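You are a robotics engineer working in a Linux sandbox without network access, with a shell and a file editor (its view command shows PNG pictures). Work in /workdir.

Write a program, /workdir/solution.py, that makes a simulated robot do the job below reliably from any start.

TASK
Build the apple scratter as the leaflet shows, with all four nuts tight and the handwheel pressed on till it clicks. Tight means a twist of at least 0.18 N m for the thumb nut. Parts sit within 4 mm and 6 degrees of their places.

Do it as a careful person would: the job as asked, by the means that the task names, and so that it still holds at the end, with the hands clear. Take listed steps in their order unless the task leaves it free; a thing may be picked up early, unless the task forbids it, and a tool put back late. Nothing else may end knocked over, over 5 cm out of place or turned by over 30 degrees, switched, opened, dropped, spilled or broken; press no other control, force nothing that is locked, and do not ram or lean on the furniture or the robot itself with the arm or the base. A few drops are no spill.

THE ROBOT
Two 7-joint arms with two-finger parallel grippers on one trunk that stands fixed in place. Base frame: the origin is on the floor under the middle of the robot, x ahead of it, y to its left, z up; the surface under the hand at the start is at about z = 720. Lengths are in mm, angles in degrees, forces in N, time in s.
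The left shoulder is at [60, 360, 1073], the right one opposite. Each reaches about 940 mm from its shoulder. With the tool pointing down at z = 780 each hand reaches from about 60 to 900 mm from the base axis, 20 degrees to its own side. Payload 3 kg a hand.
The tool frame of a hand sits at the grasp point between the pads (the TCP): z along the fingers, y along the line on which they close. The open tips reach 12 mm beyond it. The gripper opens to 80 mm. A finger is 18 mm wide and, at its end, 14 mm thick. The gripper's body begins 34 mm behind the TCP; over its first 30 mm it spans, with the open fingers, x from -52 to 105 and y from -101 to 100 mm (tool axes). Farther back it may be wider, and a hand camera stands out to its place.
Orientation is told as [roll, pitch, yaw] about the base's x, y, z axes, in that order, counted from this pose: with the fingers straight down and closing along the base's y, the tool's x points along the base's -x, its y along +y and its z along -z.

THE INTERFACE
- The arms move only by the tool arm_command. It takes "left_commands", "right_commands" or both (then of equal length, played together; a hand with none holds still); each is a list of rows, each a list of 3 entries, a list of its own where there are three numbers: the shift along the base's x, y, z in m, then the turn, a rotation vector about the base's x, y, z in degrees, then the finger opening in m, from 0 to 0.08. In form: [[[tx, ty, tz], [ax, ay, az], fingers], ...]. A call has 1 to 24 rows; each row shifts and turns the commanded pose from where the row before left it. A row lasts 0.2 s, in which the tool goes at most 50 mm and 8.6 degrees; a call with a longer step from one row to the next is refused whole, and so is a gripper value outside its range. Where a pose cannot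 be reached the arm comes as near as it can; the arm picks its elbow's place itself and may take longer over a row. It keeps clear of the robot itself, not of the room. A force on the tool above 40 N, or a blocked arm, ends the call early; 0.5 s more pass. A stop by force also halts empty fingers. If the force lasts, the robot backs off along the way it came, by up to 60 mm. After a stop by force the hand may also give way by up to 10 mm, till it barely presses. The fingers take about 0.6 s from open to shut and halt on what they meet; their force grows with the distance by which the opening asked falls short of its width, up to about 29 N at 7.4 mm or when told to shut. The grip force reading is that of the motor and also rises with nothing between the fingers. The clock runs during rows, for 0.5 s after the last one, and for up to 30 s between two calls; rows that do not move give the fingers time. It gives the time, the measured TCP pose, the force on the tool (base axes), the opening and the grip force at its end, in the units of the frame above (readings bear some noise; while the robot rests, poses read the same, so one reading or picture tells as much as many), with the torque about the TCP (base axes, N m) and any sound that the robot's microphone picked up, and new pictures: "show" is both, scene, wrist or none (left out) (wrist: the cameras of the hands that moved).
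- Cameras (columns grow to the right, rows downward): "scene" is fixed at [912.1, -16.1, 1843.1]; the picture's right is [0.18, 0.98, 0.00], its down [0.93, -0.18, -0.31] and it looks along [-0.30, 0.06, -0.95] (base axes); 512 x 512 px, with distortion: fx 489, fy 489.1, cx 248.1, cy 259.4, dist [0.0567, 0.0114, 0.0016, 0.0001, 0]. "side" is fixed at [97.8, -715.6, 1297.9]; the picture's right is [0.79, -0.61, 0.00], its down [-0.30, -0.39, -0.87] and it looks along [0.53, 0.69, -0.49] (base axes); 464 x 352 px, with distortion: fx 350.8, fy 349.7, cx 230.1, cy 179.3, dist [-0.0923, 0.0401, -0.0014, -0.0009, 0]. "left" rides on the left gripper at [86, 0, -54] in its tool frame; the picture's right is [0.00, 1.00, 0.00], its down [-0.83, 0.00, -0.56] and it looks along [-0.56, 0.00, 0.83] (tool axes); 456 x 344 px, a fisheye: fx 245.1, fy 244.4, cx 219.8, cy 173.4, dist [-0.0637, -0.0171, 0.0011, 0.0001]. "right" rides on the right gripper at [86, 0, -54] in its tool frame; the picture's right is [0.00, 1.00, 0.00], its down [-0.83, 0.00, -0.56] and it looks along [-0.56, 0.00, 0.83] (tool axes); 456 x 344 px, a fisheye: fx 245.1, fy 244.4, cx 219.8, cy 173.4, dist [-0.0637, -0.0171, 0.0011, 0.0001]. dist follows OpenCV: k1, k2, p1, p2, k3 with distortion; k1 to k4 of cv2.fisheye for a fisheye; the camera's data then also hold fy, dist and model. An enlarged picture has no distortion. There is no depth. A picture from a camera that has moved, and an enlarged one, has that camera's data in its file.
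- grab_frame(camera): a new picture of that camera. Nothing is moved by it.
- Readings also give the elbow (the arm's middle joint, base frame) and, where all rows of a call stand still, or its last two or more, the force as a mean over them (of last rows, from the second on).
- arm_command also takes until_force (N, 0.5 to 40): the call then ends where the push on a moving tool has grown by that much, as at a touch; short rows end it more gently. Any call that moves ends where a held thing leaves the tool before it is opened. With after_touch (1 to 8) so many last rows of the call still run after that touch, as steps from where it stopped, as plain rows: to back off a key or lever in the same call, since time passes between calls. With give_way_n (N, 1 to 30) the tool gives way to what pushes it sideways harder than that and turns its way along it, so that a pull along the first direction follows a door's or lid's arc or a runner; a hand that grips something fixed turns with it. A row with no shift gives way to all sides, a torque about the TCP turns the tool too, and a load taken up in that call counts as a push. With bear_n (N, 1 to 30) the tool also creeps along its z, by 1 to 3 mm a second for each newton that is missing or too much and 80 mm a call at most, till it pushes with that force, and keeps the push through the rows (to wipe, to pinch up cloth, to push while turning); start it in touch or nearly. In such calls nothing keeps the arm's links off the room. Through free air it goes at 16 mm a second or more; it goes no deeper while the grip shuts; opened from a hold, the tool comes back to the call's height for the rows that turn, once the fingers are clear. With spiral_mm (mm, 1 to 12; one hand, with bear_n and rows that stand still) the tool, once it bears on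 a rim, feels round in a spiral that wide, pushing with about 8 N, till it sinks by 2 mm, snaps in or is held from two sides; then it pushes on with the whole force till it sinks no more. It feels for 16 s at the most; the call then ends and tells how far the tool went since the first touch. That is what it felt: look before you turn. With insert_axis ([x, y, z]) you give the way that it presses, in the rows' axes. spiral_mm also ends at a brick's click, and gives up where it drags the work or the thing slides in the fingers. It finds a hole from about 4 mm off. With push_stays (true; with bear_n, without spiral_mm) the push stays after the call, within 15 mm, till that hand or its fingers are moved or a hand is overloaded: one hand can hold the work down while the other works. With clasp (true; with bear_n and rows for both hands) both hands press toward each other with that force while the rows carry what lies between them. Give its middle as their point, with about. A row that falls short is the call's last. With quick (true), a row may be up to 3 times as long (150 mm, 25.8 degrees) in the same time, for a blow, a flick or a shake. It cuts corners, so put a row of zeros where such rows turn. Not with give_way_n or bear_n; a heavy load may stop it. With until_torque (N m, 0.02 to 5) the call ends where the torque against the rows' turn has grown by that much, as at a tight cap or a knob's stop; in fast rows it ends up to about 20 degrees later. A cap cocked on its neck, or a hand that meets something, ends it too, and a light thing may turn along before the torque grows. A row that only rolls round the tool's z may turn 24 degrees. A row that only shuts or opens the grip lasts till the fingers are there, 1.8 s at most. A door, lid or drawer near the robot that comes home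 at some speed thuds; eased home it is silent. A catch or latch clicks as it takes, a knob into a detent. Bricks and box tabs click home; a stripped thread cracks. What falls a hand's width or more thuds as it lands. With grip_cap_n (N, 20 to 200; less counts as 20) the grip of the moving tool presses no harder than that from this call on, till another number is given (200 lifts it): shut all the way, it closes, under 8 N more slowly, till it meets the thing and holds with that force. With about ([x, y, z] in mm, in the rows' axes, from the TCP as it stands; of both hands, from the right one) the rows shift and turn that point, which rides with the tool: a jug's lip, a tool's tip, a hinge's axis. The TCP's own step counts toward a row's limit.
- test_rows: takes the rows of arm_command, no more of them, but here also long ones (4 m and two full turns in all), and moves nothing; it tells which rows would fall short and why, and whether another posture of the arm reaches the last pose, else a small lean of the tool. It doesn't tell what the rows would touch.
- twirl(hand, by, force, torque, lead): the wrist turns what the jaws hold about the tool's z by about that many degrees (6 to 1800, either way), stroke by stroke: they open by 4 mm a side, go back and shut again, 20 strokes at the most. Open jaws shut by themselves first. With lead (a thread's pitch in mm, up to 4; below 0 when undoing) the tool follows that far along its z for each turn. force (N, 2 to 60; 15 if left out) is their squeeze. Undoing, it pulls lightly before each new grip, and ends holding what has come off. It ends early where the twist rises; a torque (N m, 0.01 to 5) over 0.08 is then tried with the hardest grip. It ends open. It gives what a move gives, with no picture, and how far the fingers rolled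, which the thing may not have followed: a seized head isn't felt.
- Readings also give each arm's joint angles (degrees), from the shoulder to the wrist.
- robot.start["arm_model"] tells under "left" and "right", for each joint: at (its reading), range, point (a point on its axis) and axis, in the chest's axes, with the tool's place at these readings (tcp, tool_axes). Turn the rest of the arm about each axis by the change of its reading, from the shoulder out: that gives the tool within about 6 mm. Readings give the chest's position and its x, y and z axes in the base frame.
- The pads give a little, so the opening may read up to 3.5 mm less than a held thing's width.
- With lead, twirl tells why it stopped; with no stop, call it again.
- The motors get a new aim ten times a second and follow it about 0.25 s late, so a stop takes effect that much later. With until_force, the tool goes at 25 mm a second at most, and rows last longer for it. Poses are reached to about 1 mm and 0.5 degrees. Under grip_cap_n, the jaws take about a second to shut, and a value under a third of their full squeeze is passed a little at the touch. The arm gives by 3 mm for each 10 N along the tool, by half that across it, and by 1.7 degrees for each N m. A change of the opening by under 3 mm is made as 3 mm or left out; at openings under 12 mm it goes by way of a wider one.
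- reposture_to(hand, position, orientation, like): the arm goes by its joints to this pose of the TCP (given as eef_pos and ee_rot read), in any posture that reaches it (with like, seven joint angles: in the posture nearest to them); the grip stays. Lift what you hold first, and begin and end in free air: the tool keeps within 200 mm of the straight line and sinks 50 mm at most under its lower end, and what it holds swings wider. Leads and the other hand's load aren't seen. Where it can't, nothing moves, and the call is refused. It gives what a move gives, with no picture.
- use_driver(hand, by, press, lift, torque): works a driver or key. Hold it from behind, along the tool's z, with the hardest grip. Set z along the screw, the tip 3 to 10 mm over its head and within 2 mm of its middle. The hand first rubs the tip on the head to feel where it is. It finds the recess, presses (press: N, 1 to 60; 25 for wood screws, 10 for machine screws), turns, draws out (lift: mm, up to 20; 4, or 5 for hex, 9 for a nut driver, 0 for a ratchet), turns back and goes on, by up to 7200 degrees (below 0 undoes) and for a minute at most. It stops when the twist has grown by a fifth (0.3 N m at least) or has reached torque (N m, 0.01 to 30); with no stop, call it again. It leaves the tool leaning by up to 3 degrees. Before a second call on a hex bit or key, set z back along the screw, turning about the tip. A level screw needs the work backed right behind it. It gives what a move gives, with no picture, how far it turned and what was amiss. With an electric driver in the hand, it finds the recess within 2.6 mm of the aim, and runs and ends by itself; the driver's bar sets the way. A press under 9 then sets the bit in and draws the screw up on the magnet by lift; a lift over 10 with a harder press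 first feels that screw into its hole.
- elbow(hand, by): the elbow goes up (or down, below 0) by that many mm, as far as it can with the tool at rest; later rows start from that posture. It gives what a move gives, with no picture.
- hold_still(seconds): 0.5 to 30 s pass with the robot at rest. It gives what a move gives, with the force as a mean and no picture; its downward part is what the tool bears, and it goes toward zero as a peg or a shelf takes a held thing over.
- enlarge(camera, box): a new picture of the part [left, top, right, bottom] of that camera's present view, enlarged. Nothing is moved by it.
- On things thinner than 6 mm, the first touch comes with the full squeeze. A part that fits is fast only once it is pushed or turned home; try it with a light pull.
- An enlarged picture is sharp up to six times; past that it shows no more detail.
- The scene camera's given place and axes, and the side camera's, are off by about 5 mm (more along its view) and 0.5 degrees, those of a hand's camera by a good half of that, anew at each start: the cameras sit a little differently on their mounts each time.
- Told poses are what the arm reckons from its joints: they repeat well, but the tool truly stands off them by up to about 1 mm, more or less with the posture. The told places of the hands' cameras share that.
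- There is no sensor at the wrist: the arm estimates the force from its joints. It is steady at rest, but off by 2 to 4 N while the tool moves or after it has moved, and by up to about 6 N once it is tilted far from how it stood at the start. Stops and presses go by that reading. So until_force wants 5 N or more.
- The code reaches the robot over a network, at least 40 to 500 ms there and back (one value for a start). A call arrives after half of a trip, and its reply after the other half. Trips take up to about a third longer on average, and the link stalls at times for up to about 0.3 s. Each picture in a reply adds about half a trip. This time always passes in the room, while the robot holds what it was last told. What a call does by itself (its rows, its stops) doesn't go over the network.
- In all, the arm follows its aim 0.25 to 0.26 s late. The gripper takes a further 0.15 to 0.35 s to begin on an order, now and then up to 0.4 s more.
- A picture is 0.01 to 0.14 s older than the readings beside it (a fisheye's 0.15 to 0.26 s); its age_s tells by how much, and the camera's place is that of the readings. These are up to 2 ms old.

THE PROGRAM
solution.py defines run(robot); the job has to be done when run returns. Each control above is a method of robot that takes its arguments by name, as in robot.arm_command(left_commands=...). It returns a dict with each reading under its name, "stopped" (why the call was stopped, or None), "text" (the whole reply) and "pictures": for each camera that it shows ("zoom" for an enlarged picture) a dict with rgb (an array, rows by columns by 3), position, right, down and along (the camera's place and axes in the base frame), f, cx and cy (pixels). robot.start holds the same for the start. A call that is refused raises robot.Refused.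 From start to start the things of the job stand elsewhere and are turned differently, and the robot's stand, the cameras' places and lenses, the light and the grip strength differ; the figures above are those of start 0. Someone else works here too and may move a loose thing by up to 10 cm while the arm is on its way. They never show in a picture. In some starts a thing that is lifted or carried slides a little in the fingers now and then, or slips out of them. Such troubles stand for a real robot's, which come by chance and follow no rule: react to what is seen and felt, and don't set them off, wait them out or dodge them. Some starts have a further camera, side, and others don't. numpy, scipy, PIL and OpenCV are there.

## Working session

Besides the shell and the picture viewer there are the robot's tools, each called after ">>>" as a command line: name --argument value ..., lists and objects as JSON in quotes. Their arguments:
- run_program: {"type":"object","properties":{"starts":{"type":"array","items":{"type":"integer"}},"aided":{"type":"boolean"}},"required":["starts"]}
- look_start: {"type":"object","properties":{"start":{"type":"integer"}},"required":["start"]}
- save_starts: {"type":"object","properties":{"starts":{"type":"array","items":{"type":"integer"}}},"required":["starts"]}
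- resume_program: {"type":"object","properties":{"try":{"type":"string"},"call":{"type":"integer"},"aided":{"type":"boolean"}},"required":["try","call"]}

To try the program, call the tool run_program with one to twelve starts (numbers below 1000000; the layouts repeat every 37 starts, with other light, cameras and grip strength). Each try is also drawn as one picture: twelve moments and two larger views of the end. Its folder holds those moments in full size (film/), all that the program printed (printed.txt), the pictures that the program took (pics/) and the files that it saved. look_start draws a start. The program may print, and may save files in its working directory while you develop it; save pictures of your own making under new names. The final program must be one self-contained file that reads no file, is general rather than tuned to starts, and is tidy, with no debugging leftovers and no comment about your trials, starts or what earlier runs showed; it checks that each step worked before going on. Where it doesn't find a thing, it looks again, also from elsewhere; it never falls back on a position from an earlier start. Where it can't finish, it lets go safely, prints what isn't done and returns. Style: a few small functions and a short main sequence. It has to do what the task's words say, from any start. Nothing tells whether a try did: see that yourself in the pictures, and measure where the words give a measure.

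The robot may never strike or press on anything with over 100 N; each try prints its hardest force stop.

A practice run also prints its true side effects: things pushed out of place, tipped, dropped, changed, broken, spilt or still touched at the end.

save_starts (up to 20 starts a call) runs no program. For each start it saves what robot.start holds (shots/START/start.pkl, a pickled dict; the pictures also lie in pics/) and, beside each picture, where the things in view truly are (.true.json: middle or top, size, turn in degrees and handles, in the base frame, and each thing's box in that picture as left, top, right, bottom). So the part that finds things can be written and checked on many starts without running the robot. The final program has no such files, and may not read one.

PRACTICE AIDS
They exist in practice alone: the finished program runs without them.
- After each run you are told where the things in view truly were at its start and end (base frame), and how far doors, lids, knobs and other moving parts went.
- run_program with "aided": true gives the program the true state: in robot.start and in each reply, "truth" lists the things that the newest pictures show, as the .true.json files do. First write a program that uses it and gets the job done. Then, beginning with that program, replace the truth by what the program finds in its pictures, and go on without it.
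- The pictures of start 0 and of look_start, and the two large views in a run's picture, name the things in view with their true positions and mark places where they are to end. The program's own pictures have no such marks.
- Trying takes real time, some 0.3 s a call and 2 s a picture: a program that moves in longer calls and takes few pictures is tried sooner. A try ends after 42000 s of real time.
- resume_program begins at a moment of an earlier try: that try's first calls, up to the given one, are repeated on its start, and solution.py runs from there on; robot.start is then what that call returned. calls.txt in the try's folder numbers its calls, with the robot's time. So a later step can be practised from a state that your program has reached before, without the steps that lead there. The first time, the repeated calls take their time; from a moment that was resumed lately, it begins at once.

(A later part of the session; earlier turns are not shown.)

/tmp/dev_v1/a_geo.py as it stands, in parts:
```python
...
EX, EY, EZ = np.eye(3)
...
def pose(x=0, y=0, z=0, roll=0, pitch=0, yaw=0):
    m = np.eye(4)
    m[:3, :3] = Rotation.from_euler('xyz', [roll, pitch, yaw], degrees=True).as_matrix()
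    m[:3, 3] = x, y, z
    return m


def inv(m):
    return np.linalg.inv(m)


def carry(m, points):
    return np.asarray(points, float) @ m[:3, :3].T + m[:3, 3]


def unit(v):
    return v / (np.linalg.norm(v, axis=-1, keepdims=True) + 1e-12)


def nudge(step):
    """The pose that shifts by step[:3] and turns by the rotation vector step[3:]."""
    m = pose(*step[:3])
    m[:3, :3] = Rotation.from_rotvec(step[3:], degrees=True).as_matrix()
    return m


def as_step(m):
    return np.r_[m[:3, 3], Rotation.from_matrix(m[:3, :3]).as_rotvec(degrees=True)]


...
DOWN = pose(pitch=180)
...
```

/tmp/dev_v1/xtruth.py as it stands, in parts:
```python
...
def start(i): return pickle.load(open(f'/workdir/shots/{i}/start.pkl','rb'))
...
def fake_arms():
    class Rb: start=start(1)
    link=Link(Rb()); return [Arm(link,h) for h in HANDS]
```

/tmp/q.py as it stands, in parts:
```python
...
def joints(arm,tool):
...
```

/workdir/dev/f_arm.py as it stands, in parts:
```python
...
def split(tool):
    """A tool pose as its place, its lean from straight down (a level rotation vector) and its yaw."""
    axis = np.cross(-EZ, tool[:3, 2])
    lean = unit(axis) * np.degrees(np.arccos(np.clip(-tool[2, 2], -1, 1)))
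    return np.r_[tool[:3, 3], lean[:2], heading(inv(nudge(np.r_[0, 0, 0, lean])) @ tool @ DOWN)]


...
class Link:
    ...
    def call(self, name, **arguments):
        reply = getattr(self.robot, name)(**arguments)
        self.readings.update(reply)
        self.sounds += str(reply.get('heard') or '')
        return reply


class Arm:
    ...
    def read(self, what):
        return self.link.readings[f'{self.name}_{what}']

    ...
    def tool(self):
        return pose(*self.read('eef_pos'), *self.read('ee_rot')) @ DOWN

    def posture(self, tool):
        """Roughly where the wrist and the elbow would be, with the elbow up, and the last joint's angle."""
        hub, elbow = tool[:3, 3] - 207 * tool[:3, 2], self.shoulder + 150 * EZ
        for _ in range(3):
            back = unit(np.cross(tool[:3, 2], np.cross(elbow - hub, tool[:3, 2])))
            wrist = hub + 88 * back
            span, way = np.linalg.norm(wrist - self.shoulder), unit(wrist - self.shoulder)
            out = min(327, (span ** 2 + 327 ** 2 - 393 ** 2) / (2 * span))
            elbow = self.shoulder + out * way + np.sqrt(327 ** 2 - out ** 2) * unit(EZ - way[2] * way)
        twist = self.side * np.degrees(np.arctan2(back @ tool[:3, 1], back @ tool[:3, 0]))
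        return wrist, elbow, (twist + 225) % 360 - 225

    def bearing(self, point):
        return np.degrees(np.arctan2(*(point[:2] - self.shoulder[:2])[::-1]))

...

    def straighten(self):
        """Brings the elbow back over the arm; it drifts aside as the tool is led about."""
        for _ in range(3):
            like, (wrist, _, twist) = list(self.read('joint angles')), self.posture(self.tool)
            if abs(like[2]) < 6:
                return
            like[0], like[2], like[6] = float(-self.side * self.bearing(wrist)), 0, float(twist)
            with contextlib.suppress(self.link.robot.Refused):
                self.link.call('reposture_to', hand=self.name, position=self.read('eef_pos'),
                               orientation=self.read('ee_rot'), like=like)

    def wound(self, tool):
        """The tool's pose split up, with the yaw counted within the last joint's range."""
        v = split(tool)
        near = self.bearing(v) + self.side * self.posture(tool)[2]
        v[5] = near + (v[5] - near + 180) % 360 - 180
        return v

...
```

```bash
cd /workdir; cat /tmp/q.py; echo ------; cat /tmp/p6.py; echo -----; cat dev/xtruth.py dev/dv.py; echo ----; cat /tmp/steps.py /tmp/tr.py /tmp/map.py; ls runs
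```

```text
exec(open('/workdir/dev/dv.py').read()); exec(open('/workdir/dev/xtruth.py').read())
import re
arms=fake_arms()
def joints(arm,tool):
    wrist,elbow,twist=arm.posture(tool)
    up,fore=unit(elbow-arm.shoulder),unit(wrist-elbow)
    across=unit(np.cross(EZ,wrist-arm.shoulder)); out=np.cross(across,EZ)
    slope=lambda v:np.degrees(np.arctan2(v@out,v[2]))
    j2=slope(up)-14.6; j4=slope(fore)%360+12.1-j2
    axis=carry(nudge(np.r_[0,0,0,12.1*across]),fore)
    hinge=unit(np.cross(tool[:3,2],wrist-tool[:3,3]))
    j5=arm.side*np.degrees(np.arctan2(np.cross(across,hinge)@axis,across@hinge))
    j6=np.degrees(np.arctan2(np.cross(axis,tool[:3,2])@hinge,axis@tool[:3,2]))
    return np.array([-arm.side*arm.bearing(wrist),j2,0,j4,j5,j6,twist])
def fk(arm,q):
    m=start(1)['arm_model'][arm.name]; T=np.eye(4)
    for p,a,d in zip(m['point'],m['axis'],np.array(q)-m['at']):
        T=T@pose(*p)@nudge(np.r_[0,0,0,d*unit(np.array(a))])@pose(*-np.array(p))
    t=np.eye(4); t[:3,:3]=np.array(m['tool_axes']).T; t[:3,3]=m['tcp']
    return pose(0,0,1073)@T@t
rng=np.random.default_rng(0)
for arm in arms:
  for k in range(6):
    t=pose(rng.uniform(350,800),arm.side*rng.uniform(-100,400),rng.uniform(750,1000),yaw=rng.uniform(-60,60))@pose(roll=rng.uniform(-40,40)*(k>0),pitch=rng.uniform(-40,40)*(k>0))@DOWN
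    q=joints(arm,t); print(arm.name,q.round(0),as_step(inv(t)@fk(arm,q)).round(1))
arm=arms[0]
st=pickle.load(open('/workdir/runs/022_start50/state_806.pkl','rb'))
b=Bench(st['base'],st['built']); pts=cloud(b.standing())
for z,x,y in((742,798.8,174.5),(764,798.8,174.5),(775,798.8,174.5),(785,798.8,174.5),(760.3,806.5,172.6),(769.8,811.1,170.9)):
    tool=pose(x,y,z,yaw=-23)@DOWN
    w,e,_=arm.posture(tool); side=-unit(np.cross(tool[:3,2],w-tool[:3,3])); f=unit(e-w); n=np.cross(f,side)
    hi=pts[pts[:,2]>870]; k=w+78*side
    ds=[from_line(hi,a,c) for a,c in((w,k),(k,e))]
    print(z,[(round(d.min(),1),((hi[d.argmin()]-w)@np.array([f,side,n]).T).round().tolist()) for d in ds])
------
exec(open('/workdir/dev/dv.py').read()); exec(open('/workdir/dev/xtruth.py').read())
arms=fake_arms()
def desc(m):
    return f'{m.part.kind}({m.part.pose[0,3]:.0f},{m.part.pose[1,3]:.0f}){m.arm.name[0]} {m.score:.1f}'+(f' l{tilt(m.hold.pose@DOWN):.0f}' if tilt(m.hold.pose@DOWN)>1 else '')+(' o' if m.hold.slack[1,3] else '')+(' c' if m.hold.slack[1,2] else '')+(' spoke' if m.hold.width==7.4 else '')
for i in map(int,sys.argv[1:]):
    b=bench_of(i); t=time.time(); line=''; n=0; worst=0
    try:
      while len(b.built)<16 and n<30:
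        t1=time.time(); m=next_move(arms,b); n+=1; worst=max(worst,time.time()-t1)
        b.loose.remove(m.part)
        if m.goal[2,3]<TABLE+5:
            b.loose.append(Part(m.part.kind,m.goal)); line+=f' @{len(b.built)}[{desc(m)}]' if m.score<5 or len(b.built) else f' {m.part.kind[0]}'
        else:
            b.built.append((m.part.kind,inv(b.base)@m.goal))
            if m.score<2: line+=f' FIT[{desc(m)}]'
    except Trouble as e: line+=f' TROUBLE {e}'
    print(i,line,f'{time.time()-t:.0f}s/{worst:.0f}',flush=True)
-----
NAMES={'scratter base':'base','pulp dish':'dish','oak cheek':'cheek','top rail':'rail','bronze bush':'bush','breast board':'board','studded drum':'drum','green hopper':'hopper','thumb nut':'nut','red handwheel':'wheel'}
def layout(i):
    seen={}
    for f in glob.glob(f'/workdir/shots/{i}/pics/*.true.json'):
        for t in json.load(open(f))['things']: seen[(t['name'],tuple(t['centre']))]=t
    out=[]
    for t in seen.values():
        k=NAMES[t['name']]
        out.append((k,pose(t['centre'][0],t['centre'][1]+16.5,758,yaw=-90) if k=='drum' else pose(*t['centre'][:2],t['foot_top_z'][0],yaw=t['yaw'])))
    return out
def start(i): return pickle.load(open(f'/workdir/shots/{i}/start.pkl','rb'))
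SURVEYED=sorted(int(f.split('start')[1].split('/')[0]) for f in glob.glob('/workdir/runs/01[78]_start*/views.pkl'))
def survey(i,calibrated=True):
    o=pickle.load(open(glob.glob(f'/workdir/runs/01[78]_start{i}/views.pkl')[0],'rb'))
    mounts={h:Item([],np.eye(4),(3,3,3,.4,.4,.4)) for h in HANDS}
    views=[View(v['picture'],mounts[v['hand']],v['gap']) for v in o]
    for v,r in zip(views,o): v.tag,v.hand=r['tag'],r['hand']
    if calibrated:
        lay=layout(i); b=single('base',[m for k,m in lay if k=='base'][0],(3,3,0,0,0,3))
        refine([v for v in views if v.tag=='cal'],[b],[(SHAPES[k],m) for k,m in lay if k=='cheek'],list(mounts.values()),rounds=(5,4,3,2,1.5,1,.7))
    return views,mounts
WHEELS=pickle.load(open('/tmp/wheels.pkl','rb')); WH={0:(811,-305,-126),1:(814,-366,122),2:(830,-285,-9),3:(885,-255,125),5:(849,-198,115),6:(797,-452,34),7:(781,-230,62),9:(864,-229,-132),11:(813,-325,96),14:(942,-252,-84),16:(803,-402,-81),22:(807,-343,128),26:(941,-370,144),33:(665,-210,-81)}
def bench_of(i):
    lay=layout(i); d=[m for k,m in lay if k=='drum'][0]
    w=WH.get(i) or (*WHEELS[i][:2],i*77)
    loose=[Part(k,m) for k,m in lay if k!='base']+[Part('wheel',pose(w[0],w[1],720,yaw=w[2]))]
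    leaf={2:(816,32),3:(893,74)}.get(i,(d[0,3]+101,d[1,3]-16.5-209))
    fixed=[Part('leaflet',pose(*leaf,720)),Part('cradle',d)]+[Part('rack',m) for k,m in lay if k=='board']
    return Bench([m for k,m in lay if k=='base'][0],[],loose,fixed)
def fake_arms():
    class Rb: start=start(1)
    link=Link(Rb()); return [Arm(link,h) for h in HANDS]
import glob,pickle,json,sys,time,os
for _f in sorted(glob.glob('/workdir/dev/[a-w]_*.py')): exec(compile(open(_f).read(),_f,'exec'))
np.set_printoptions(suppress=True,precision=2,linewidth=200)
def load(f):
    if f.endswith('.pkl'): return pickle.load(open(f,'rb'))
    p={k:(np.array(v) if isinstance(v,list) else v) for k,v in json.load(open(f[:-4]+'.json')).items()}
    p['rgb']=cv2.imread(f)[:,:,::-1]; return p
def tile(ims,cols,out='/tmp/a.png'):
    H=max(i.shape[0] for i in ims);W=max(i.shape[1] for i in ims)
    o=np.zeros((H*((len(ims)+cols-1)//cols),W*cols,3),np.uint8)
    for k,i in enumerate(ims): o[k//cols*H:k//cols*H+i.shape[0],k%cols*W:k%cols*W+i.shape[1]]=i
    cv2.imwrite(out,o)
def draw(view,items,others=(),scale=1,label='',gamma=0.75):
    im=(255*(view.rgb[:,:,::-1]/255)**gamma).astype(np.uint8).copy()
    if scale!=1: im=cv2.resize(im,None,fx=scale,fy=scale,interpolation=cv2.INTER_CUBIC)
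    for e in gather([view],items,others,2):
        w=e.nearest(np.zeros(e.count),max(0.4,e.pixel))[1]
        for q,k in zip((view.project(e.points)+.5)*scale-.5,w):
            cv2.circle(im,(int(q[0]*16),int(q[1]*16)),14,(255,255,0) if k>.4 else (255,0,255),-1,cv2.LINE_AA,4)
    cv2.putText(im,label,(3,14),0,.45,(0,255,255))
    return im
def ortho(view,frame,half,size=540,grid=10,label='',gamma=0.7):
    s=size/(2*half); u=(np.arange(size)+.5)/s-half
    U,V=np.meshgrid(u,-u)
    im=view.sample(carry(frame,np.dstack([U,V,0*U])))[:,:,::-1]
    im=np.clip(255*(im/255.)**gamma,0,255).astype(np.uint8).copy()
    for g in np.arange(-(half//grid)*grid,half+1,grid):
        for g2 in np.arange(-(half//grid)*grid,half+1,grid):
            cv2.circle(im,(int((g+half)*s),int((g2+half)*s)),1,(255,255,0) if g and g2 else (255,0,255),-1)
        if g%(2*grid)==0:
            cv2.putText(im,'%d'%g,(int((g+half)*s)-8,size-3),0,.35,(0,255,255)); cv2.putText(im,'%d'%g,(0,int((half-g)*s)+3),0,.35,(0,255,255))
    cv2.putText(im,label,(30,14),0,.5,(0,0,255))
    return im
def show(m): return '(%.1f %.1f %.1f | %.2f %.2f %.2f)'%(*m[:3,3],*Rotation.from_matrix(m[:3,:3]).as_euler('xyz',degrees=True))
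----
import re,sys
for f in sys.argv[1:]:
    print('==',f); cur=''
    for l in open(f'/workdir/runs/{f}/log.txt'):
        m=re.match(r'\[(\d+) (\d+)s\] +(.*)',l)
        if not m: continue
        c,t,r=m.groups(); w=r.split()
        if w[0] in('FIT','STAGE','TIGHTEN'):
            if cur: print(cur)
            cur=f'{c} {t}s {w[0][0]} {w[1]} {w[2][0]} {w[4] if w[0]!="TIGHTEN" else ""}'
        elif w[0]=='TROUBLE': cur+=' !!'+r[8:]
        elif w[0][0]=='#':
            ms=re.findall(r'm=([\d.]+)',r); vs=[[float(x) for x in v.split()] for v in re.findall(r'\[([^\]]*)\]',r)]
            if w[1]=='sight': cur+=f' | sight {ms[0]}'
            if w[1]=='feel':
                k=int(float(ms[1])>float(ms[0])+.02); big=max(map(abs,vs[k])); cur+=f' f{ms[k][1:]}'+(f'({big:.1f})' if big>1.2 else '')
            if w[1]=='aim': cur+=f' a{ms[0][1:]}'+(f'({max(map(abs,vs[0])):.1f})' if max(map(abs,vs[0]))>1.5 else '')
            if w[1]=='seen_off_seat': cur+=f' seen {ms[1]} '+' '.join('%.1f'%(b-a) for a,b in zip(vs[0][:3],vs[1][:3]))
        elif w[0]=='off': cur+=' <%.1f>'%float(re.findall(r'\[([^\]]*)\]',r)[0].split()[2])
        elif 'STOP' in w and 'twirl' not in r: cur+=' S' if 'as much as was asked' in r else ' STOP:'+r[r.index('STOP')+5:][:70]
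    print(cur)
import re,sys
for f in sys.argv[1:]:
    print('==',f); L=open(f'/workdir/runs/{f}/log.txt').read().split('\n'); last=None; n=0
    for i,l in enumerate(L):
        w=l.split()
        if len(w)>2 and w[2] in('FIT','STAGE','TIGHTEN'): last=i
        if 'left the tool' in l:
            print(re.sub(r' tool \(.*','',L[last])[:110]); print('     ',re.sub(r'STOP.*heard','',l)[:200])
            for m in L[i+1:i+6]:
                if 'heard' in m and 'None F' not in m: print('        ',m[:150])
            for m in L[i+1:]:
                if 'FOUND' in m:
                    k=L[last].split()[3]; print('      ',m.split()[3],re.findall(k+r'\(\S*\)',m)); break
exec(open('/workdir/dev/dv.py').read()); exec(open('/workdir/dev/xtruth.py').read())
def plan_map(b,label='',s=.5):
    im=np.full((int(900*s),int(1200*s),3),235,np.uint8)
    P=lambda p:np.int32(np.c_[(600-p[:,1])*s,(1100-p[:,0])*s])
    for t in sorted(b.things(),key=lambda t:t.kind not in('rack','cradle','leaflet')):
        for h in t.shape.hulls: cv2.polylines(im,[cv2.convexHull(P(carry(t.pose,h.points)))],True,(0,0,0) if t.kind not in('rack','cradle','leaflet') else (150,150,150),1)
    for y in (360,-360): cv2.circle(im,tuple(P(np.array([[60,y]]))[0].tolist()),int(795*s),(0,0,255))
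    cv2.putText(im,label,(3,14),0,.5,(255,0,0)); return im
if __name__=='__main__': tile([plan_map(bench_of(int(i)),i) for i in sys.argv[1:]],3)
003_start1
004_start1
005_start1
006_start1
007_start1
008_start1
009_start1
010_start1
011_start1
012_start1
013_start1
014_start1
015_start1
016_start1
017_start0
017_start11
017_start16
017_start22
018_start1
018_start14
018_start15
018_start2
018_start26
018_start3
018_start33
018_start4
018_start5
018_start6
018_start7
018_start9
019_start0
020_start1
020_start16
021_start1
022_start37
022_start40
022_start41
022_start43
022_start44
022_start45
022_start48
022_start50
022_start51
022_start53
022_start57
022_start60
```

View /workdir/start0/pics/000_scene.png

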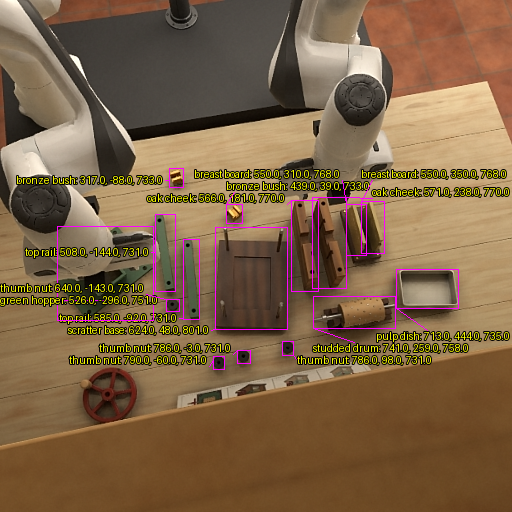

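```bash
cd /workdir && python3 /tmp/tr.py 022_start37 022_start40 022_start41 022_start43 022_start44 022_start45 022_start48 022_start50 022_start51 022_start53 022_start57 022_start60 2>&1 | cut -c1-220; for s in 37 40 41 43 44 45 48 50 51 53 57 60; do tail -1 runs/022_start$s/log.txt; done
```

```text
== 022_start37
[297 573s] FIT bush left score 5.9 from (438.6 39.3 719.8 | -0.0 -0.0 28.1)
      [309 593s]       arm_command in ['pick', 'must_go']  None F [0.8, -0.7, -0.4] T [0.18, 0.17, -0.08] at [439.7, 38.8, 769.5]
       True ['bush(317,-88,99)', 'bush(440,38,29)']
[297 573s] FIT bush left score 5.9 from (438.6 39.3 719.8 | -0.0 -0.0 28.1)
      [309 593s] TROUBLE in carry_out the left hand was stopped: stopped in row 5 (left hand): the held thing left the tool; the commanded pose is now the measured one
       True ['bush(317,-88,99)', 'bush(440,38,29)']
[414 781s] FIT board left score 8.9 from (550.0 309.3 728.1 | -0.0 0.0 0.0)
      [425 800s]       arm_command in ['pick', 'must_go']  None F [0.5, -0.6, -1.0] T [0.09, 0.08, -0.02] at [550.1, 310.5, 828.2]
       True ['board(551,310,-0)', 'board(549,349,-0)']
[414 781s] FIT board left score 8.9 from (550.0 309.3 728.1 | -0.0 0.0 0.0)
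      [425 800s] TROUBLE in carry_out the left hand was stopped: stopped in row 7 (left hand): the held thing left the tool; the commanded pose is now the measured one
       True ['board(551,310,-0)', 'board(549,349,-0)']
[962 2186s] FIT wheel right score 10.4 from (810.9 -308.1 719.9 | 0.0 -0.0 -126.0)
      [975 2216s]       arm_command in ['travel', 'must_go']  thud F [3.8, 1.2, 1.8] T [-0.09, 0.29, -0.02] at [627.9, -171.0, 1041.8]
       False []
[962 2186s] FIT wheel right score 10.4 from (810.9 -308.1 719.9 | 0.0 -0.0 -126.0)
      [975 2216s] TROUBLE in travel the right hand was stopped: stopped in row 24 (right hand): the held thing left the tool; the commanded pose is now the measured one
       False []
== 022_start40
== 022_start41
[166 329s] FIT dish left score 7.9 from (504.4 470.6 719.7 | 0.0 -0.0 121.9)
      [181 362s]       arm_command in ['travel', 'must_go']  thud F [-1.5, -0.3, -1.2] T [-0.04, -0.1, -0.03] at [516.6, 435.2, 927.6]
       True ['dish(509,431,143)']
[166 329s] FIT dish left score 7.9 from (504.4 470.6 719.7 | 0.0 -0.0 121.9)
      [181 362s] TROUBLE in travel the left hand was stopped: stopped in row 11 (left hand): the held thing left the tool; the commanded pose is now the measured one
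       True ['dish(509,431,143)']
[520 964s] FIT rail left score 4.9 from (376.0 59.7 719.0 | 0.0 0.0 131.9)
      [534 988s]       arm_command in ['travel', 'must_go']  None F [-1.0, -0.6, 0.1] T [0.0, -0.35, 0.0] at [416.6, 97.7, 865.2]
       True ['rail(391,74,127)', 'rail(624,-121,120)']
[520 964s] FIT rail left score 4.9 from (376.0 59.7 719.0 | 0.0 0.0 131.9)
      [534 988s] TROUBLE in travel the left hand was stopped: stopped in row 4 (left hand): the held thing left the tool; the commanded pose is now the measured one
       True ['rail(391,74,127)', 'rail(624,-121,120)']
[640 1187s] FIT hopper right score 11.9 from (653.8 -302.2 718.8 | -0.0 -0.0 -1.6)
      [648 1204s]       arm_command in ['pick', 'must_go']  None F [0.5, -1.5, 1.5] T [0.13, 0.06, -0.08] at [654.7, -300.7, 799.9]
       True ['hopper(655,-302,-1)']
[640 1187s] FIT hopper right score 11.9 from (653.8 -302.2 718.8 | -0.0 -0.0 -1.6)
      [648 1204s] TROUBLE in carry_out the right hand was stopped: stopped in row 6 (right hand): the held thing left the tool; the commanded pose is now the measured one
       True ['hopper(655,-302,-1)']
== 022_start43
[115 233s] STAGE bush right score 11.4 from (428.1 -315.6 720.0 | 0.0 0.0 158.6)
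      [131 268s]       arm_command in ['travel', 'must_go']  thud F [-0.6, -1.0, -0.3] T [0.2, -0.01, -0.25] at [404.5, -237.0, 923.9]
       True ['bush(407,-250,13)', 'bush(444,-453,136)']
[115 233s] STAGE bush right score 11.4 from (428.1 -315.6 720.0 | 0.0 0.0 158.6)
      [131 268s] TROUBLE in travel the right hand was stopped: stopped in row 14 (right hand): the held thing left the tool; the commanded pose is now the measured one
       True ['bush(407,-250,13)', 'bush(444,-453,136)']
== 022_start44
== 022_start45
== 022_start48
== 022_start50
[1003 2108s] FIT wheel right score 10.4 from (379.8 -419.2 719.7 | -0.0 -0.0 0.1)
      [1015 2130s]       arm_command in ['travel', 'must_go']  thud F [-0.6, 0.9, -1.9] T [-0.08, -0.06, -0.12] at [407.4, -423.4, 977.4]
       True ['wheel(402,-419,3)']
[1003 2108s] FIT wheel right score 10.4 from (379.8 -419.2 719.7 | -0.0 -0.0 0.1)
      [1015 2130s] TROUBLE in travel the right hand was stopped: stopped in row 8 (right hand): the held thing left the tool; the commanded pose is now the measured one
       True ['wheel(402,-419,3)']
== 022_start51
== 022_start53
[785 1678s] FIT nut left score 2.8 from (772.9 18.0 720.0 | -0.0 -0.0 -8.0)
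      [797 1699s]       arm_command in ['travel', 'must_go']  thud F [0.4, 0.4, -1.4] T [-0.01, -0.03, 0.31] at [773.2, 17.6, 947.9]
       True ['nut(769,17,-8)']
[785 1678s] FIT nut left score 2.8 from (772.9 18.0 720.0 | -0.0 -0.0 -8.0)
      [797 1699s] TROUBLE in travel the left hand was stopped: stopped in row 7 (left hand): the held thing left the tool; the commanded pose is now the measured one
       True ['nut(769,17,-8)']
== 022_start57
[60 93s] STAGE cheek left score 11.4 from (555.7 188.1 719.8 | 0.0 0.0 -92.6)
      [76 135s]       arm_command in ['travel', 'must_go']  None F [0.4, -1.5, 1.4] T [0.34, 0.23, 0.43] at [340.2, -10.7, 855.3]
       True ['cheek(485,241,92)', 'cheek(340,-52,0)']
[60 93s] STAGE cheek left score 11.4 from (555.7 188.1 719.8 | 0.0 0.0 -92.6)
      [76 135s] TROUBLE in travel the left hand was stopped: stopped in row 7 (left hand): the held thing left the tool; the commanded pose is now the measured one
       True ['cheek(485,241,92)', 'cheek(340,-52,0)']
[212 411s] FIT dish left score 7.9 from (437.0 498.0 719.5 | -0.0 0.0 54.5)
      [225 440s]       arm_command in ['travel', 'must_go']  thud F [2.8, 0.6, 2.8] T [-0.02, 0.22, 0.23] at [607.5, 82.0, 925.7]
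       True ['dish(972,583,24)']
[212 411s] FIT dish left score 7.9 from (437.0 498.0 719.5 | -0.0 0.0 54.5)
      [225 440s] TROUBLE in travel the left hand was stopped: stopped in row 24 (left hand): the held thing left the tool; the commanded pose is now the measured one
       True ['dish(972,583,24)']
== 022_start60
[1780 3610s] END cpu 226
[798 1589s] END cpu 260
[1115 2392s] END cpu 98
[1003 2596s] END cpu 81
[972 2078s] END cpu 93
[1255 2639s] END cpu 96
[928 1972s] END cpu 61
[1107 2283s] END cpu 91
[648 1368s] END cpu 189
[953 2076s] END cpu 50
[852 1654s] END cpu 286
[963 2208s] END cpu 85
```

```bash
cd /workdir && python3 /tmp/steps.py 022_start60 022_start48 | cut -c1-200; ls runs/022_start60 | grep -v '^d[0-9]' | head -50; head -40 runs/022_start60/calls.txt
```

```text
== 022_start60
66 101s S nut r 12.0 | sight 0.87 f.90 f.92 | sight 0.89
92 173s S nut l 12.0 | sight 0.84 f.88 f.92 | sight 0.86
119 229s S wheel r 11.5 | sight 0.72 f.66 f.65 S | sight 0.75
141 284s S nut r 7.1 | sight 0.86 f.93(1.3) f.92 S | sight 0.91
165 337s S nut r 2.8 | sight 0.90 f.91(1.5) f.90 | sight 0.87
187 387s F dish l 7.9 | sight 0.78 f.73 f.88 a.77 a.77 a.78 f.91 <1.6> f.92 <0.3> seen 0.84 -0.2 -0.6 -0.2
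233 470s F cheek l 11.9 | sight 0.89 f.88 f.90 a.71 a.73 a.73 f.89 <137.3> f.88 <0.2> seen 0.88 0.9 -0.8 -0.2
265 528s F cheek r 3.2 | sight 0.88 f.87 f.85 a.74 a.74 a.74 f.86 <137.3> f.88 <0.2> seen 0.89 -0.2 -1.0 -0.0
310 614s F bush r 5.9 | sight 0.88 f.88 f.91 a.69 a.67 a.69 f.90 <22.0> S f.95 <20.4> <20.4> f.91 a.71 a.71 f.90 <21.9> S f.99 <-0.1> seen 0.80 -0.4 0.6 -1.2
369 717s F bush r 5.9 | sight 0.90 f.85 f.90 a.71 a.70 a.69 f.90 <22.6> S f.97 <0.8> seen 0.78 -0.5 0.0 -0.4
402 776s F board l 8.7 | sight 0.86 f.94 f.91 a.70 a.71 a.71 f.91 <56.3> S f.92 <0.7> seen 0.91 0.2 0.2 0.0
439 840s F board l 11.9 | sight 0.86 f.96 f.93 a.74 a.75 a.73 f.95 <56.7> S f.90 <0.9> seen 0.94 0.1 0.1 0.5
478 908s F drum l 11.9 | sight 0.67 f.58(2.9) f.74(2.5) a.69 a.73 a.74 f.71 <32.1> f.81 <0.9> seen 0.60 -0.2 0.6 -0.1
516 978s F rail l 4.9 | sight 0.89 f.92 f.93 a.70 a.72 a.73 f.92 <37.2> S f.89 <1.2> seen 0.85 0.5 -0.5 0.5
555 1046s F rail r 4.9 | sight 0.86 f.93 f.92 a.75 a.80 a.78 f.90 <37.6> S f.89 <1.1> seen 0.85 0.6 0.3 0.2
596 1119s F hopper r 11.9 | sight 0.76 f.59 f.71 a.69 a.72 a.71 f.71 <15.3> S f.60 <1.7> seen 0.73 1.3 -0.0 0.6
629 1176s F nut r 10.0 | sight 0.87 f.90 f.90 a.68 a.70 a.70 f.92 <7.3> f.92 <7.3>
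659 1229s T [ 6 
688 1379s F nut l 10.0 | sight 0.86 f.94 f.92 a.66 a.66 a.66 f.93 <7.3> f.93 <7.3>
729 1452s T [-60. - 
761 1632s F nut l 9.8 | sight 0.88 f.91 f.90 a.72 a.72 a.72 S f.91 <7.6>
798 1697s T [-60. 8 
833 1877s F nut l 3.5 | sight 0.87 f.93 f.91 a.65 a.68 a.69 S f.91 <7.9>
870 1943s T [60. 8 
899 2086s F wheel r 10.4 | sight 0.75 f.80 f.80 a.66(1.6) a.65 a.65 f.82 <16.8> f.82 <1.1> STOP:None heard snap F [-3.1, 22.3, 5.6] T [-0.41, -0.5, -0.03] at [659.8,  seen 0.59 1.1 0.2 2.0
== 022_start48
53 82s S wheel r 11.9 | sight 0.77 f.75 f.77 S | sight 0.78
77 149s S cheek l 11.7 | sight 0.84 f.87(1.4) f.89 | sight 0.85
101 197s F dish l 7.9 | sight 0.71 f.72 f.79 a.75 a.73 a.75 f.73 <1.6> S f.79 <0.5> seen 0.77 -0.9 -0.7 0.5
137 256s F cheek l 11.9 | sight 0.85 f.88 f.87 a.67 a.67 a.67 f.88 <137.2> f.88 <0.2> seen 0.82 0.0 -0.5 0.1
176 326s F cheek l 11.7 | sight 0.80 f.80 f.79 a.68 a.68 a.71 f.81 <137.2> f.82 <0.2> seen 0.88 0.1 -0.2 -0.2
214 390s F bush r 5.9 | sight 0.86 f.85 f.92 a.73 a.73 a.73 f.90 <21.9> S f.97 <-0.2> seen 0.84 -0.2 0.9 -0.2
248 449s F bush r 2.6 | sight 0.85 f.89 f.88 a.71 a.72 a.73 f.88 <22.5> S f.97 <0.3> seen 0.83 -0.6 0.8 -0.0
282 505s F board l 8.8 | sight 0.83 f.94 f.88 a.68 a.66 a.66 f.89 <55.9> S f.87 <-0.5> seen 0.88 -0.1 0.1 0.0
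318 564s F board l 11.9 | sight 0.81 f.92 f.87 a.73 a.72 a.72 f.90 <56.2> f.91 <-0.2> seen 0.89 0.2 0.5 0.0
356 630s F drum l 7.2 | sight 0.62 f.60(1.4) f.69 a.64 a.64 a.68 f.71 <32.0> S f.72 <0.3> seen 0.74 -0.2 -0.5 -0.4
395 697s F rail r 4.9 | sight 0.75 f.91(1.4) f.95 a.76 a.77 a.76 f.94 <38.2> S f.94 <0.3> seen 0.87 -0.6 0.8 0.1
440 776s F rail r 4.9 | sight 0.66 f.92(1.2) f.95 a.77 a.78 a.77 f.95 <36.8> f.95 <-0.0> seen 0.89 -0.3 0.7 0.1
477 840s F hopper r 12.0 | sight 0.76 f.60 f.70 a.76 a.78 a.77 f.71 <15.3> S f.62 <0.3> seen 0.74 0.6 -0.8 -0.2
515 904s F nut l 10.0 | sight 0.80 f.91(1.2) f.94 a.66 a.65 a.66 f.94 <7.5> S f.94 <7.7>
557 973s T [60. 8 
585 1111s F nut r 9.9 | sight 0.85 f.90 f.92 a.73 a.74 a.74 S f.93 <7.3>
618 1166s T [-60. 8 
647 1302s F nut r 4.8 | sight 0.83 f.92 f.93 a.76 a.76 a.75 S f.94 <11.0> <11.0> f.94 a.75 a.75 S f.94 <10.8> <10.8> f.94 a.75 a.75 S f.94 <11.0> <11.0> f.94 a.75 a.75 S f.94 <11.6> <11.6> f.94 a.75 a
739 1447s T [-60. - 
768 1586s F nut r 2.2 | sight 0.84 f.88(1.2) f.94 a.73 a.75 a.75 S f.94 <10.6> <10.6> f.94 a.75 a.74 S f.94 <10.9> <10.9> f.94 a.74 a.74 S f.94 <7.2>
825 1675s T [ 6 
859 1849s F wheel l 10.4 | sight 0.76 f.75(1.7) f.78 a.58 a.58 a.58 f.79 <16.5> f.79 <1.6> STOP:None heard snap F [2.2, 18.5, 4.4] T [0.42, -0.1, -0.16] at [538.7, 11 seen 0.66 0.2 0.5 1.7
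calls.txt
film
film.png
log.txt
pics
printed.txt
solution.py
state_119.pkl
state_141.pkl
state_165.pkl
state_187.pkl
state_233.pkl
state_265.pkl
state_310.pkl
state_369.pkl
state_402.pkl
state_439.pkl
state_478.pkl
state_516.pkl
state_555.pkl
state_596.pkl
state_629.pkl
state_659.pkl
state_66.pkl
state_688.pkl
state_729.pkl
state_761.pkl
state_798.pkl
state_833.pkl
state_870.pkl
state_899.pkl
state_92.pkl
1 1.0 s arm_command
2 3.5 s arm_command
3 4.8 s reposture_to
4 5.8 s arm_command
5 8.4 s arm_command
6 8.6 s grab_frame
7 9.7 s reposture_to
8 12.1 s arm_command
9 12.3 s grab_frame
10 15.2 s arm_command
11 15.3 s grab_frame
12 16.5 s reposture_to
13 19.1 s arm_command
14 19.3 s grab_frame
15 20.4 s reposture_to
16 23.1 s arm_command
17 24.6 s reposture_to
18 25.7 s reposture_to
19 27.2 s arm_command
20 27.3 s grab_frame
21 29.8 s arm_command
22 30.1 s grab_frame
23 33.0 s arm_command
24 33.2 s grab_frame
25 34.5 s reposture_to
26 37.2 s arm_command
27 37.3 s grab_frame
28 38.5 s reposture_to
29 43.4 s arm_command
30 43.6 s grab_frame
31 47.3 s arm_command
32 47.4 s grab_frame
33 48.5 s reposture_to
34 52.2 s arm_command
35 52.3 s grab_frame
36 53.5 s reposture_to
37 57.2 s arm_command
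38 57.3 s grab_frame
39 58.6 s reposture_to
40 59.5 s reposture_to
```

```bash
cd /workdir && grep -l "elbow(" runs/*/solution.py dev/*.py 2>/dev/null; grep -h " elbow" runs/*/calls.txt | head -3; grep -h "joints" runs/022_start60/log.txt | head -12; grep -c reposture runs/022_start60/calls.txt; cat dev/xdbg.py; python3 /tmp/map.py 15 33 26 14 3 5
```

```text
11 37.0 s elbow
13 41.6 s elbow
16 46.6 s elbow
[72 136s]       joints [ 14.  48.   5.  87.  -4.  46. -32.]
[85 161s]       joints [ 50.  30.   2. 125.  -2.  26.  53.]
[101 198s]       joints [ 38.  60.   5.  63.  -5.  57. -40.]
[112 218s]       joints [  20.   14.    2.  156.   -5.    9. -108.]
[123 249s]       joints [ 0. 62.  5. 66. -4. 32. -2.]
[134 272s]       joints [ -18.   13.   -3.  151.  -14.   34. -193.]
[144 299s]       joints [17. 62.  3. 66. -2. 32. -2.]
[157 325s]       joints [  30.    8.   -4.  163.   90.   19. -152.]
[167 350s]       joints [ 21.  67.   1.  54.  22.  48. -45.]
[180 376s]       joints [ 53.  31. -13. 128. -52.   9.  93.]
[195 406s]       joints [ -1.  38.   2. 103.  -2.  39.  10.]
[206 425s]       joints [33. 50.  3. 87. -2. 44. 36.]
84

import pickle, time
np.set_printoptions(suppress=True,precision=2,linewidth=200)
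def show(m): return '(%.1f %.1f %.1f | %.2f %.2f %.2f)'%(*m[:3,3],*Rotation.from_matrix(m[:3,:3]).as_euler('xyz',degrees=True))
def draw(view,items,others=(),scale=1,label='',gamma=0.75):
    im=(255*(view.rgb[:,:,::-1]/255)**gamma).astype(np.uint8).copy()
    if scale!=1: im=cv2.resize(im,None,fx=scale,fy=scale,interpolation=cv2.INTER_CUBIC)
    for e in gather([view],items,others,2):
        w=e.nearest(np.zeros(e.count),max(0.4,e.pixel))[1]
        for q,k in zip((view.project(e.points)+.5)*scale-.5,w):
            cv2.circle(im,(int(q[0]*16),int(q[1]*16)),12,(255,255,0) if k>.4 else (255,0,255),-1,cv2.LINE_AA,4)
    cv2.putText(im,label,(3,28),0,.45,(0,255,255))
    return im
_n=[0]
def dump(name,view,items=(),others=()):
    _n[0]+=1
    cv2.imwrite(f'd{_n[0]:03d}_{name}.png',draw(view,list(items),others))
_call=Link.call
def _logged(self,name,**a):
    r=_call(self,name,**a)
    self.count=getattr(self,'count',0)+1
    known=('stops so far','taken','stopped','text','time_s','truth','pictures','chest position','chest axes')
    skip=('eef_pos','ee_rot','_force','ft_torque','finger_gap','joint angles','_elbow','mean force',"about the tool's z of")
    extra={k:v for k,v in r.items() if k not in known and not k.startswith('stopped') and not k.endswith(skip)}
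    if name not in('enlarge','test_rows') and (r.get('stopped') or extra): print(f'   [{self.count}] {name} stopped={str(r.get("stopped"))[:70]} {extra}')
    return r
Link.call=_logged
def st(arm,tag=''):
    print(f'   {tag} #{arm.link.count} t={arm.link.readings["time_s"]} {arm.name} {show(arm.tool@DOWN)} F={arm.read("force")} T={arm.read("ft_torque")} gap={arm.read("finger_gap")} grip={arm.read("grip_force")}')
```

View /tmp/a.png

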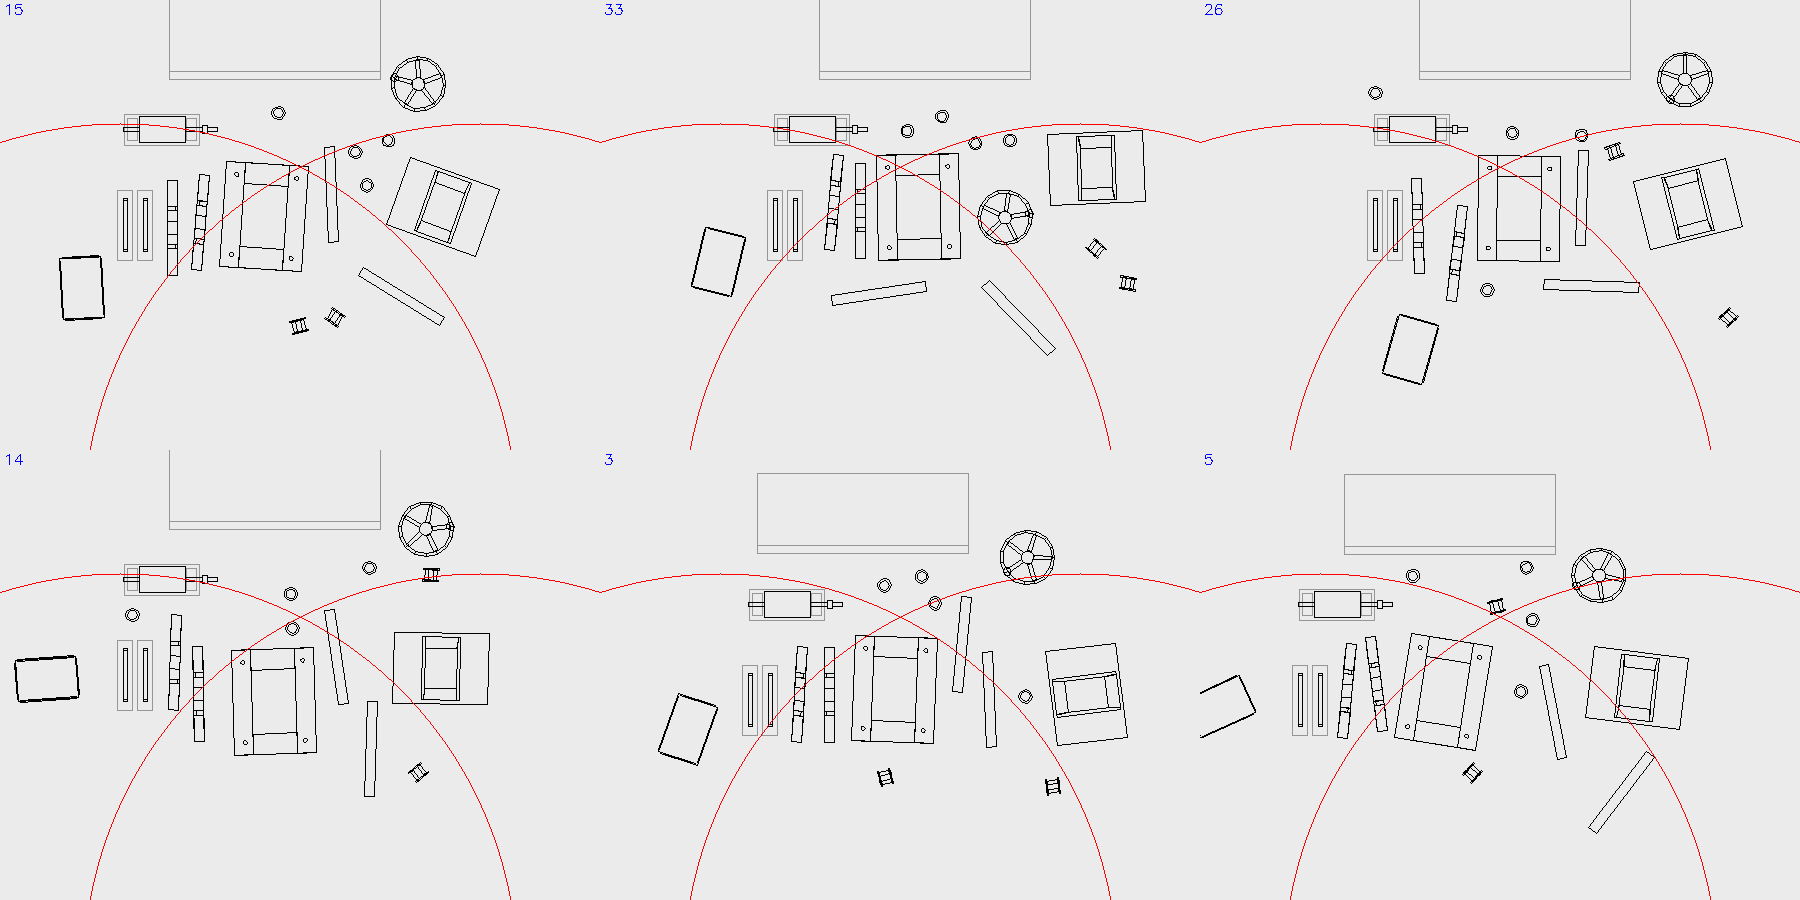

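```bash
cd /workdir && rm -rf /tmp/dev_v2 && cp -r dev /tmp/dev_v2 && python3 - <<'E'
import re
p='dev/f_arm.py'; s=open(p).read()
old=s[s.index("    def straighten(self):"):s.index("    def wound(self, tool):")]
new='''    def joints(self, tool):
        """The joint angles of that posture."""
        wrist, elbow, twist = self.posture(tool)
        across, hinge = unit(np.cross(EZ, wrist - self.shoulder)), unit(np.cross(tool[:3, 2], wrist - tool[:3, 3]))
        upper, fore = (angle(EZ, limb, across) for limb in (elbow - self.shoulder, wrist - elbow))
        forearm = carry(nudge(np.r_[0, 0, 0, 12.1 * across]), unit(wrist - elbow))
        return np.array([-self.side * self.bearing(wrist), upper - 14.6, 0, fore % 360 - upper + 26.7,
                         -self.side * angle(across, hinge, forearm), angle(forearm, tool[:3, 2], hinge), twist])

    def straighten(self):
        """Brings the elbow back over the arm; it drifts aside as the tool is led about."""
        for _ in range(3):
            like = self.joints(self.tool)
            if np.abs(like - self.read('joint angles'))[2] < 8:
                return
            with contextlib.suppress(self.link.robot.Refused):
                self.link.call('reposture_to', hand=self.name, position=self.read('eef_pos'),
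                               orientation=self.read('ee_rot'), like=like.tolist())

'''
s=s.replace(old,new)
s=s.replace("twist = self.side * np.degrees(np.arctan2(back @ tool[:3, 1], back @ tool[:3, 0]))\n        return wrist, elbow, (twist + 225) % 360 - 225","return wrist, elbow, (self.side * angle(tool[:3, 0], back, tool[:3, 2]) + 225) % 360 - 225")
open(p,'w').write(s)
p='dev/a_geo.py'; s=open(p).read()
s=s.replace('''def nudge(step):''','''def cross(a, b):
    return np.array([a[1] * b[2] - a[2] * b[1], a[2] * b[0] - a[0] * b[2], a[0] * b[1] - a[1] * b[0]])


def angle(a, b, axis):
    """The turn about the axis from one direction to the other."""
    return np.degrees(np.arctan2(cross(a, b) @ axis, a @ b))


def nudge(step):''')
open(p,'w').write(s)
p='dev/f_arm.py'; s=open(p).read(); s=s.replace('np.cross(','cross('); open(p,'w').write(s)
E
cat > /tmp/q2.py <<'E'
exec(open('/workdir/dev/dv.py').read()); exec(open('/workdir/dev/xtruth.py').read())
arms=fake_arms()
def fk(arm,q):
    m=start(1)['arm_model'][arm.name]; T=np.eye(4)
    for p,a,d in zip(m['point'],m['axis'],np.array(q)-m['at']):
        T=T@pose(*p)@nudge(np.r_[0,0,0,d*unit(np.array(a))])@pose(*-np.array(p))
    t=np.eye(4); t[:3,:3]=np.array(m['tool_axes']).T; t[:3,3]=m['tcp']
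    return pose(0,0,1073)@T@t
from scipy.optimize import least_squares
rng=np.random.default_rng(0)
for arm in arms:
  for k in range(6):
    t=pose(rng.uniform(350,750),arm.side*rng.uniform(-100,400),rng.uniform(750,1000),yaw=rng.uniform(-60,60))@pose(roll=rng.uniform(-40,40)*(k>0),pitch=rng.uniform(-40,40)*(k>0)+ (0))@DOWN
    if k==5: t=pose(550,arm.side*100,800,roll=-arm.side*90)@pose(yaw=arm.side*90)@DOWN
    q=arm.joints(t); t=fk(arm,q) ; 
    dev=[]
    for j3 in (15,30,50):
        r=least_squares(lambda v:np.r_[as_step(inv(t)@fk(arm,v)),v[2]-j3],q); dev.append(np.linalg.norm(as_step(inv(t)@fk(arm,(r.x+q)/2))[:3]))
    print(arm.name,q.round(0),(arm.joints(t)-q).round(0),np.round(dev))
E
python3 /tmp/q2.py; grep -h joints runs/022_start*/log.txt | python3 -c "
import sys,re,numpy as np
a=np.array([[float(x) for x in re.findall(r'-?\d+\.',l.split('joints')[1])] for l in sys.stdin]); print(len(a)); print(np.percentile(a,[0,2,10,50,90,98,100],axis=0))"
```

```text
left [ 31.  42.   0. 106.   0.  32. -27.] [-0. -0.  0.  0. -0. -0.  0.] [ 4. 20. 65.]
left [ 23.  25.   0. 118. -43.  67. 106.] [ 1. -0.  0.  1.  4. -1. -7.] [ 2.  8. 29.]
left [ 42.  55.   0.  56. -28.  76.   6.] [ 1. -0.  0.  1.  1. -0. -5.] [ 3. 13. 35.]
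left [ 35.  29.   0. 132. -23.  32.   7.] [ 1. -0.  0.  1.  6. -0. -6.] [ 3. 14. 50.]
left [23. 22.  0. 96.  9. 78. 78.] [-0. -0.  0.  0. -0. -0.  2.] [ 2.  8. 27.]
left [  7.  46.   0. 120.  96.  88.  26.] [ 0. -0.  0.  2. -0.  0. 10.] [ 4. 19. 72.]
right [  2.  -4.   0. 137.  -0.  47.  19.] [ 0.  0.  0.  0. -0. -0.  0.] [0. 1. 5.]
right [ 35.  30.   0. 112. -27.  47.   2.] [ 1. -0.  0.  1.  4. -0. -6.] [ 3. 12. 42.]
right [ 21. -28.   0. 171. 139.   2. -98.] [ 10.  -2.   0.  14. -59.  -9.  67.] [ 1.  7. 27.]
right [ 44.  20.   0. 133. -77.  24.  83.] [  1.  -1.   0.   4.  18.  -2. -18.] [ 2.  8. 30.]
right [ 41.  41.   0. 102.  -7.  57.  33.] [ 0. -0.  0.  0.  1. -0. -1.] [ 4. 16. 51.]
right [  7.  46.   0. 120.  96.  88.  26.] [ 0. -0.  0.  2. -0.  0. 10.] [ 4. 19. 72.]
435
[[ -52.    -90.   -132.     44.   -103.     -5.   -193.  ]
 [ -19.96   -6.32   -9.     57.04  -19.32    7.68 -175.  ]
 [  -5.6     7.4    -4.     67.     -5.     14.   -146.6 ]
 [  21.     28.      3.    113.     -2.     40.    -14.  ]
 [  42.6    59.6     5.    157.6     4.     58.     37.  ]
 [  58.32   64.      9.    167.32   90.     76.28   81.88]
 [ 152.     67.     46.    171.    109.     93.    102.  ]]
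```

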